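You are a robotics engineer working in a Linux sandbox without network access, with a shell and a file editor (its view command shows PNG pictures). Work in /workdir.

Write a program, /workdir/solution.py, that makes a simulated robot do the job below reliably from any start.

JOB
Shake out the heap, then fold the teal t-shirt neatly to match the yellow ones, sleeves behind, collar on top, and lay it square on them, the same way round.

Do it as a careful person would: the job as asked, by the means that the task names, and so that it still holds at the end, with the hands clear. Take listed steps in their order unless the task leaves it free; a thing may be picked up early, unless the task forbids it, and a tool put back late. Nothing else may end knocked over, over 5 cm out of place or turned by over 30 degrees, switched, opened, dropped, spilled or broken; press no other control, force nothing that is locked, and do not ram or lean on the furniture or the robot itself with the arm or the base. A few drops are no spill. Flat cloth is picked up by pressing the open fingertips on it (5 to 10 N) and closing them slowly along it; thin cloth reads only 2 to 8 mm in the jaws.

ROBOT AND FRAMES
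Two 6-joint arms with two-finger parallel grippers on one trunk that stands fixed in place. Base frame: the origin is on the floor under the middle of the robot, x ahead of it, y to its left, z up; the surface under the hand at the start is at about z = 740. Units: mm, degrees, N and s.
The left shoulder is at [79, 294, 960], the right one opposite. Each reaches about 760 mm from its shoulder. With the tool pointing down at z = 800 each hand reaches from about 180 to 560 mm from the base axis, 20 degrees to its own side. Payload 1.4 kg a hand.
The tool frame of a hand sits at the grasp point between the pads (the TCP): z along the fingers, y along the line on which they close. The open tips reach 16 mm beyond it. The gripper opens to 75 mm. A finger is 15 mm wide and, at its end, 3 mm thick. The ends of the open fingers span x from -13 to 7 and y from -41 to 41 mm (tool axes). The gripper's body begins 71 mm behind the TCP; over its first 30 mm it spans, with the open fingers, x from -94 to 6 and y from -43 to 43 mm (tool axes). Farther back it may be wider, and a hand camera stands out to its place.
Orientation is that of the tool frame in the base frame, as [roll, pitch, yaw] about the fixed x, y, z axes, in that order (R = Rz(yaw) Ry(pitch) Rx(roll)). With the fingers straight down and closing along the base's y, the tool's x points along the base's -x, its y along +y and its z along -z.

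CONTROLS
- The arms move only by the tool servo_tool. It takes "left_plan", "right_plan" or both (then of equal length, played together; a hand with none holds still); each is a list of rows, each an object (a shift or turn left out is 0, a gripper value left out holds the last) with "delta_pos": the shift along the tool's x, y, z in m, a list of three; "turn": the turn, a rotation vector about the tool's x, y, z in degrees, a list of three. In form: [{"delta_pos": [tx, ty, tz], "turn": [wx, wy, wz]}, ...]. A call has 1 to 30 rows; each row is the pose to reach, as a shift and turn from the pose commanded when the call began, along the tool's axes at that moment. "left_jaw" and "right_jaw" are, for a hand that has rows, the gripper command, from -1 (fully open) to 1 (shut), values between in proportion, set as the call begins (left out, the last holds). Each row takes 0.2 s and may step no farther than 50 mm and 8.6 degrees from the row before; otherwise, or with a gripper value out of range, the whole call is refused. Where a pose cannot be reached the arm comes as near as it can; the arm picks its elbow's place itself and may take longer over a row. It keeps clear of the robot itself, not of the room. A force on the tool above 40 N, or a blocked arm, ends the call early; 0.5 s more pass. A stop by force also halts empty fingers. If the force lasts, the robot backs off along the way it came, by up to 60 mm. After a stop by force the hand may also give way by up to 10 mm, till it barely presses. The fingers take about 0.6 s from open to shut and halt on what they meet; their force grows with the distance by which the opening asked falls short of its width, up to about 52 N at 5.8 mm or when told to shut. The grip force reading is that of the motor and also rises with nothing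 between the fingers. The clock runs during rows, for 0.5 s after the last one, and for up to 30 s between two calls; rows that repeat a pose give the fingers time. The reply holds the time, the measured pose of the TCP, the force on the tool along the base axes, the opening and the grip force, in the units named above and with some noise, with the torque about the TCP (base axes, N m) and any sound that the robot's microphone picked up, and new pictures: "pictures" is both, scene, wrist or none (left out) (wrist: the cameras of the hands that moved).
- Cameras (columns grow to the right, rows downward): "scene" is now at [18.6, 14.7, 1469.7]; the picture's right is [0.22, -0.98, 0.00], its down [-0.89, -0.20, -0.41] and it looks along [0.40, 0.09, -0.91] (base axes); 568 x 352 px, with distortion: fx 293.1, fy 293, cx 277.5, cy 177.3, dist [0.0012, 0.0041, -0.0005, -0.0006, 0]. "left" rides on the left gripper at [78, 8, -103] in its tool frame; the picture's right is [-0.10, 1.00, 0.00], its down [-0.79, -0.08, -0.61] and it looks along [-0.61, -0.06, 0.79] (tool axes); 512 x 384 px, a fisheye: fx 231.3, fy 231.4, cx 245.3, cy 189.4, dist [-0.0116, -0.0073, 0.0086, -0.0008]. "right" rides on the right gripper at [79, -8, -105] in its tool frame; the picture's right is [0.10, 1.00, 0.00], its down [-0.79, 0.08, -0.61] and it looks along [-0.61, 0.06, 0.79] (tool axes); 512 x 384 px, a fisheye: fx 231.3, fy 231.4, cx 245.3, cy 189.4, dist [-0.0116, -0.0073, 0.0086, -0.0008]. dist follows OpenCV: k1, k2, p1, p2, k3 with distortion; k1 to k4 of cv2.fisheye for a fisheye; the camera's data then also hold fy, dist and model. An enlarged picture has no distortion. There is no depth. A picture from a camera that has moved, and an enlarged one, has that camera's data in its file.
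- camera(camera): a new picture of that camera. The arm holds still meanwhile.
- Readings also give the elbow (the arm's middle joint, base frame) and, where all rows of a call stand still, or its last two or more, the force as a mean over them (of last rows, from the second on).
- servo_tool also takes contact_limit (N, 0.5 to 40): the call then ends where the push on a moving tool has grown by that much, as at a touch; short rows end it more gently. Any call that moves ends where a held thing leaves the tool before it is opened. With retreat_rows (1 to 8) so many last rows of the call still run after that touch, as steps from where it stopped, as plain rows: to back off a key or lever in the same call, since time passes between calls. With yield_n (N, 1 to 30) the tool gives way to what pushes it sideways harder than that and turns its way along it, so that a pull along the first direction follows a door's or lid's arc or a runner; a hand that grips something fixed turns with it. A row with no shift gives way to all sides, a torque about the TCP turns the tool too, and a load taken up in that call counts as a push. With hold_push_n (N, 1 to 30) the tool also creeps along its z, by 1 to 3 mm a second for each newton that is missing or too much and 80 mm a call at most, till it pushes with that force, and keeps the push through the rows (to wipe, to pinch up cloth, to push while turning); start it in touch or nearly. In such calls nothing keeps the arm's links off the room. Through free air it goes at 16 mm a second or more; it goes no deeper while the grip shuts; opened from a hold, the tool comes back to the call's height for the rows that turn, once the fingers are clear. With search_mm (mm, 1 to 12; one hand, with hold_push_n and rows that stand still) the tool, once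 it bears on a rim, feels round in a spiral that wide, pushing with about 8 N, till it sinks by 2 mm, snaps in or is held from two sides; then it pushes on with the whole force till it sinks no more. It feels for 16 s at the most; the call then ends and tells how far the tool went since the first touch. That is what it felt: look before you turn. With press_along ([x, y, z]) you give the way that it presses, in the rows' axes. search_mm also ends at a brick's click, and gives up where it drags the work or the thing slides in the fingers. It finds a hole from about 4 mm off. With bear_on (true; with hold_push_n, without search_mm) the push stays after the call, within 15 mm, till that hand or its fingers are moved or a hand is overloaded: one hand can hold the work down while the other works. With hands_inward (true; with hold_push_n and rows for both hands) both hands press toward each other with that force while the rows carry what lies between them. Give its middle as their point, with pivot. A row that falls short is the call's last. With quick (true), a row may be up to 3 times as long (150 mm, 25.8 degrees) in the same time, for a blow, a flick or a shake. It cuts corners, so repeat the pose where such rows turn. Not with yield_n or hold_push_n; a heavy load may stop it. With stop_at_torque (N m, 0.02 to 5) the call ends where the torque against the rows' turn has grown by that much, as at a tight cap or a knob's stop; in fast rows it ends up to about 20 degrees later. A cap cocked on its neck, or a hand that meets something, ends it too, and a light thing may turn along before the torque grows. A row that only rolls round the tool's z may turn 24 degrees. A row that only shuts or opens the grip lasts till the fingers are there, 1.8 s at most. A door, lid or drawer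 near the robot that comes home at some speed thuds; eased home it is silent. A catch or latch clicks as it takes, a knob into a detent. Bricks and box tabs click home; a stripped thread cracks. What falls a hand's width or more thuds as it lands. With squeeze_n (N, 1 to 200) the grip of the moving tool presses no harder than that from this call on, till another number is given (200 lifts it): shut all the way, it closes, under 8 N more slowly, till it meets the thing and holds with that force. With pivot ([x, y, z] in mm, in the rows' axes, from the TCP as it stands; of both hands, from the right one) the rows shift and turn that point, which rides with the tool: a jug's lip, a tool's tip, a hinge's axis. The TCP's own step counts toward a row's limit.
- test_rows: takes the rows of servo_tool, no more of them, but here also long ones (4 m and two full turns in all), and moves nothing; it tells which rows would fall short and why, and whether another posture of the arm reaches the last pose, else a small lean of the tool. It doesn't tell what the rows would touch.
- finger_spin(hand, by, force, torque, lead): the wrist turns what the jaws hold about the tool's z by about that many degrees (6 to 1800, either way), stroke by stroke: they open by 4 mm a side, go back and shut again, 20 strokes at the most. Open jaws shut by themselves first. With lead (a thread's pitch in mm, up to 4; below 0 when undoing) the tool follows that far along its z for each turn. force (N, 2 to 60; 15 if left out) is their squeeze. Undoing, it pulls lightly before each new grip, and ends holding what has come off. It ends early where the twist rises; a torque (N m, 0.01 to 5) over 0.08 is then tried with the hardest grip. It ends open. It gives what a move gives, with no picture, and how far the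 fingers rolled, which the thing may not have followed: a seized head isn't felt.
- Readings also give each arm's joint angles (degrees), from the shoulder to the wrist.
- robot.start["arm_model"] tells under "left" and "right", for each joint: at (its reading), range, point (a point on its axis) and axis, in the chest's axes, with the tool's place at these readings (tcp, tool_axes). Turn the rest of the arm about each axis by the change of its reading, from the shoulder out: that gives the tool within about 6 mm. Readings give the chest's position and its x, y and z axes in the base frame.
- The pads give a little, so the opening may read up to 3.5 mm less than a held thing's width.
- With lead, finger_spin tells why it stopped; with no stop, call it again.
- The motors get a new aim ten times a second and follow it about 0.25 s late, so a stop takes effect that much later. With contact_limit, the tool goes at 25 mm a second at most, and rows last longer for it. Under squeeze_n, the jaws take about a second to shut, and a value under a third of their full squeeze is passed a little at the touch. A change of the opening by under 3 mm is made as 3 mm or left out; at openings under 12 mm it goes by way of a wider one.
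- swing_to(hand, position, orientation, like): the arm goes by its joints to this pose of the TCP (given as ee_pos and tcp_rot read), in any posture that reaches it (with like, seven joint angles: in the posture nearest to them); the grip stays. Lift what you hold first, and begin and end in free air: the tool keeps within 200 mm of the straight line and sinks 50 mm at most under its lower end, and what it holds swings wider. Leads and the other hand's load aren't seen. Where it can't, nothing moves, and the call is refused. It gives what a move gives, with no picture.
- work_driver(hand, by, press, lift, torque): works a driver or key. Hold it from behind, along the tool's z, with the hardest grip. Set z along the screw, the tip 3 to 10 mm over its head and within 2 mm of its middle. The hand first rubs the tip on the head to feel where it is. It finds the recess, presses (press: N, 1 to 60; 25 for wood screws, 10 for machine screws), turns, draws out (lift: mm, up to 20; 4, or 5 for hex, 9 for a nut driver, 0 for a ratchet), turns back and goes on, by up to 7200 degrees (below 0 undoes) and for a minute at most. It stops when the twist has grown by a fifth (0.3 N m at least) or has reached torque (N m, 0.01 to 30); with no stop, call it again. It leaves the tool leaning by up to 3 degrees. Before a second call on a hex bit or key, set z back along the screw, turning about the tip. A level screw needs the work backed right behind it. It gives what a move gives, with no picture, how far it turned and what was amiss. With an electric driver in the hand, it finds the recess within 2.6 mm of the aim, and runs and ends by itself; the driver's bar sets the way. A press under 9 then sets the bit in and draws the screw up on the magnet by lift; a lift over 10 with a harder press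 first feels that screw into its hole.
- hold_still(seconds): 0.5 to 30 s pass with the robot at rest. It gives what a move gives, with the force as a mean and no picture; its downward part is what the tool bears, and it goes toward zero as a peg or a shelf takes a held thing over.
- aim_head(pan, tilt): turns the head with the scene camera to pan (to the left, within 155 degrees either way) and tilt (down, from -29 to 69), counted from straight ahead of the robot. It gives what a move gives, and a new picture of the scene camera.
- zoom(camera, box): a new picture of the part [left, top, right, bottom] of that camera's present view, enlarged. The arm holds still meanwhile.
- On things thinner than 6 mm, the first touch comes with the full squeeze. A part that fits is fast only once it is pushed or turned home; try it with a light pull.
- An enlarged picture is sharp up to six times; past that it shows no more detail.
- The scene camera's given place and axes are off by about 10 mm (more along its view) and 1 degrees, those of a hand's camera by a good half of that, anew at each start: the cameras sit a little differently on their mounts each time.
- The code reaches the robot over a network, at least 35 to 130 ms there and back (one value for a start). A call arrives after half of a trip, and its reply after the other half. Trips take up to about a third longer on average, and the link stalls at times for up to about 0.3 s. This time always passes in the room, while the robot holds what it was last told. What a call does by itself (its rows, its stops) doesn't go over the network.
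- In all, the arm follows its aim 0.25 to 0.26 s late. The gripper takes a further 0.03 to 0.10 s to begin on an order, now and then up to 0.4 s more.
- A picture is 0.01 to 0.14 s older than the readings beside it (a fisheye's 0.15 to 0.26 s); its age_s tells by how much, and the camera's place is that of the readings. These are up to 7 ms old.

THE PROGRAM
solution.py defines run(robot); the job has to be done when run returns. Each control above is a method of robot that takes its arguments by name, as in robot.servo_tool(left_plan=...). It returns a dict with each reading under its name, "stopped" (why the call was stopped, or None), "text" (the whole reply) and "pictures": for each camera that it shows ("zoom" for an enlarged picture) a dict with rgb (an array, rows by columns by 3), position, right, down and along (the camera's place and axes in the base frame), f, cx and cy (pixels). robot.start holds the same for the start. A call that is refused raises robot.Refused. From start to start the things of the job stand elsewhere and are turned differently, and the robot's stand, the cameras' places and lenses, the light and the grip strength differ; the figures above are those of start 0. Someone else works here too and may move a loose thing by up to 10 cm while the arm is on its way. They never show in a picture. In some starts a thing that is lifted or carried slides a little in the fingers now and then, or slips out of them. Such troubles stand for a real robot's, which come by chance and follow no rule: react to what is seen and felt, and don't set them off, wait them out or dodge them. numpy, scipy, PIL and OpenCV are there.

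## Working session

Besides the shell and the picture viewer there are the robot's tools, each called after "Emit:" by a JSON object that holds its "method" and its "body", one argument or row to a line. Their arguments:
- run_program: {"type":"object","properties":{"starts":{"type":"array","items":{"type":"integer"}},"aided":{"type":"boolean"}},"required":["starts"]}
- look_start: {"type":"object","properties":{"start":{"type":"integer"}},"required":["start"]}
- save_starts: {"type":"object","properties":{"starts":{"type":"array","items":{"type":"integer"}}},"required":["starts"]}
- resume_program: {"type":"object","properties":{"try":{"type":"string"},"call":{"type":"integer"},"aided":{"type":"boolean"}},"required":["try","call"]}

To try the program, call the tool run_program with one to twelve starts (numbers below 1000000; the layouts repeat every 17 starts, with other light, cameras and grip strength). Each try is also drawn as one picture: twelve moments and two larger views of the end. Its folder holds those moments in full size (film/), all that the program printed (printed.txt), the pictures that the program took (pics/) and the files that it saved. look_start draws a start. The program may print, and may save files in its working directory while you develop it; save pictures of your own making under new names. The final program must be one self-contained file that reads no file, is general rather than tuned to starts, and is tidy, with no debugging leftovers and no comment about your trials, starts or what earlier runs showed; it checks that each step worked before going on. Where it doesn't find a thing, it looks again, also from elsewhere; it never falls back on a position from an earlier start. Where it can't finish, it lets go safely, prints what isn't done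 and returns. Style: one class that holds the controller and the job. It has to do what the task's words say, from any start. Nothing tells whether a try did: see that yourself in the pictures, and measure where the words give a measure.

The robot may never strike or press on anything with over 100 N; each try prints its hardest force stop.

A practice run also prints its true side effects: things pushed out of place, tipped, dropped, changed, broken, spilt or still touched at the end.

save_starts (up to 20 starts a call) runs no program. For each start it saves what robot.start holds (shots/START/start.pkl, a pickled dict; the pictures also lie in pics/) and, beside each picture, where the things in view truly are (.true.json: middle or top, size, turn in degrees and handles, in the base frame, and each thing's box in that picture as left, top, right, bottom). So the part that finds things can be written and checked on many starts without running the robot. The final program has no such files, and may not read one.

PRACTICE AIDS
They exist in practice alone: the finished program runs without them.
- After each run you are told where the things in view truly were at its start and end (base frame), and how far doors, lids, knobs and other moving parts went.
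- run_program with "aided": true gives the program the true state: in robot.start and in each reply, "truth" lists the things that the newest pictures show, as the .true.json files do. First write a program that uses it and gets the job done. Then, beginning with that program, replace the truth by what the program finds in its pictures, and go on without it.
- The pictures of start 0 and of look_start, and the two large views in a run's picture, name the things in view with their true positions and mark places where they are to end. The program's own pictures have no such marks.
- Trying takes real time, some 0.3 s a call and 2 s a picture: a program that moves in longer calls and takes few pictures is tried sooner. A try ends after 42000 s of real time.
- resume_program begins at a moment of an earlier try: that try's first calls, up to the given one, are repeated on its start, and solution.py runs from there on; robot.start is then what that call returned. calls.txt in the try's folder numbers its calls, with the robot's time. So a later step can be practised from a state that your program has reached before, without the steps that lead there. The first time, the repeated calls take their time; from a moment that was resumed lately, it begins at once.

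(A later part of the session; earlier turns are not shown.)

View /workdir/m3.png

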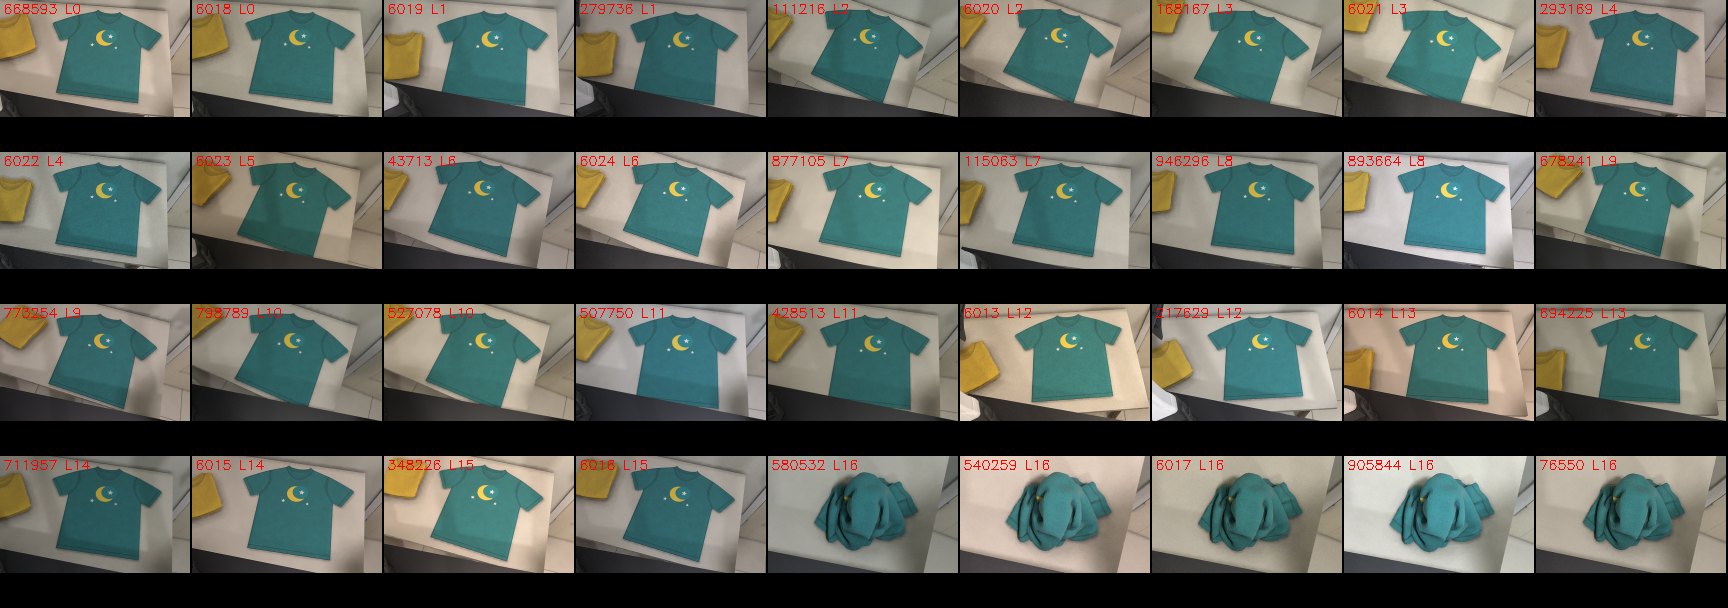

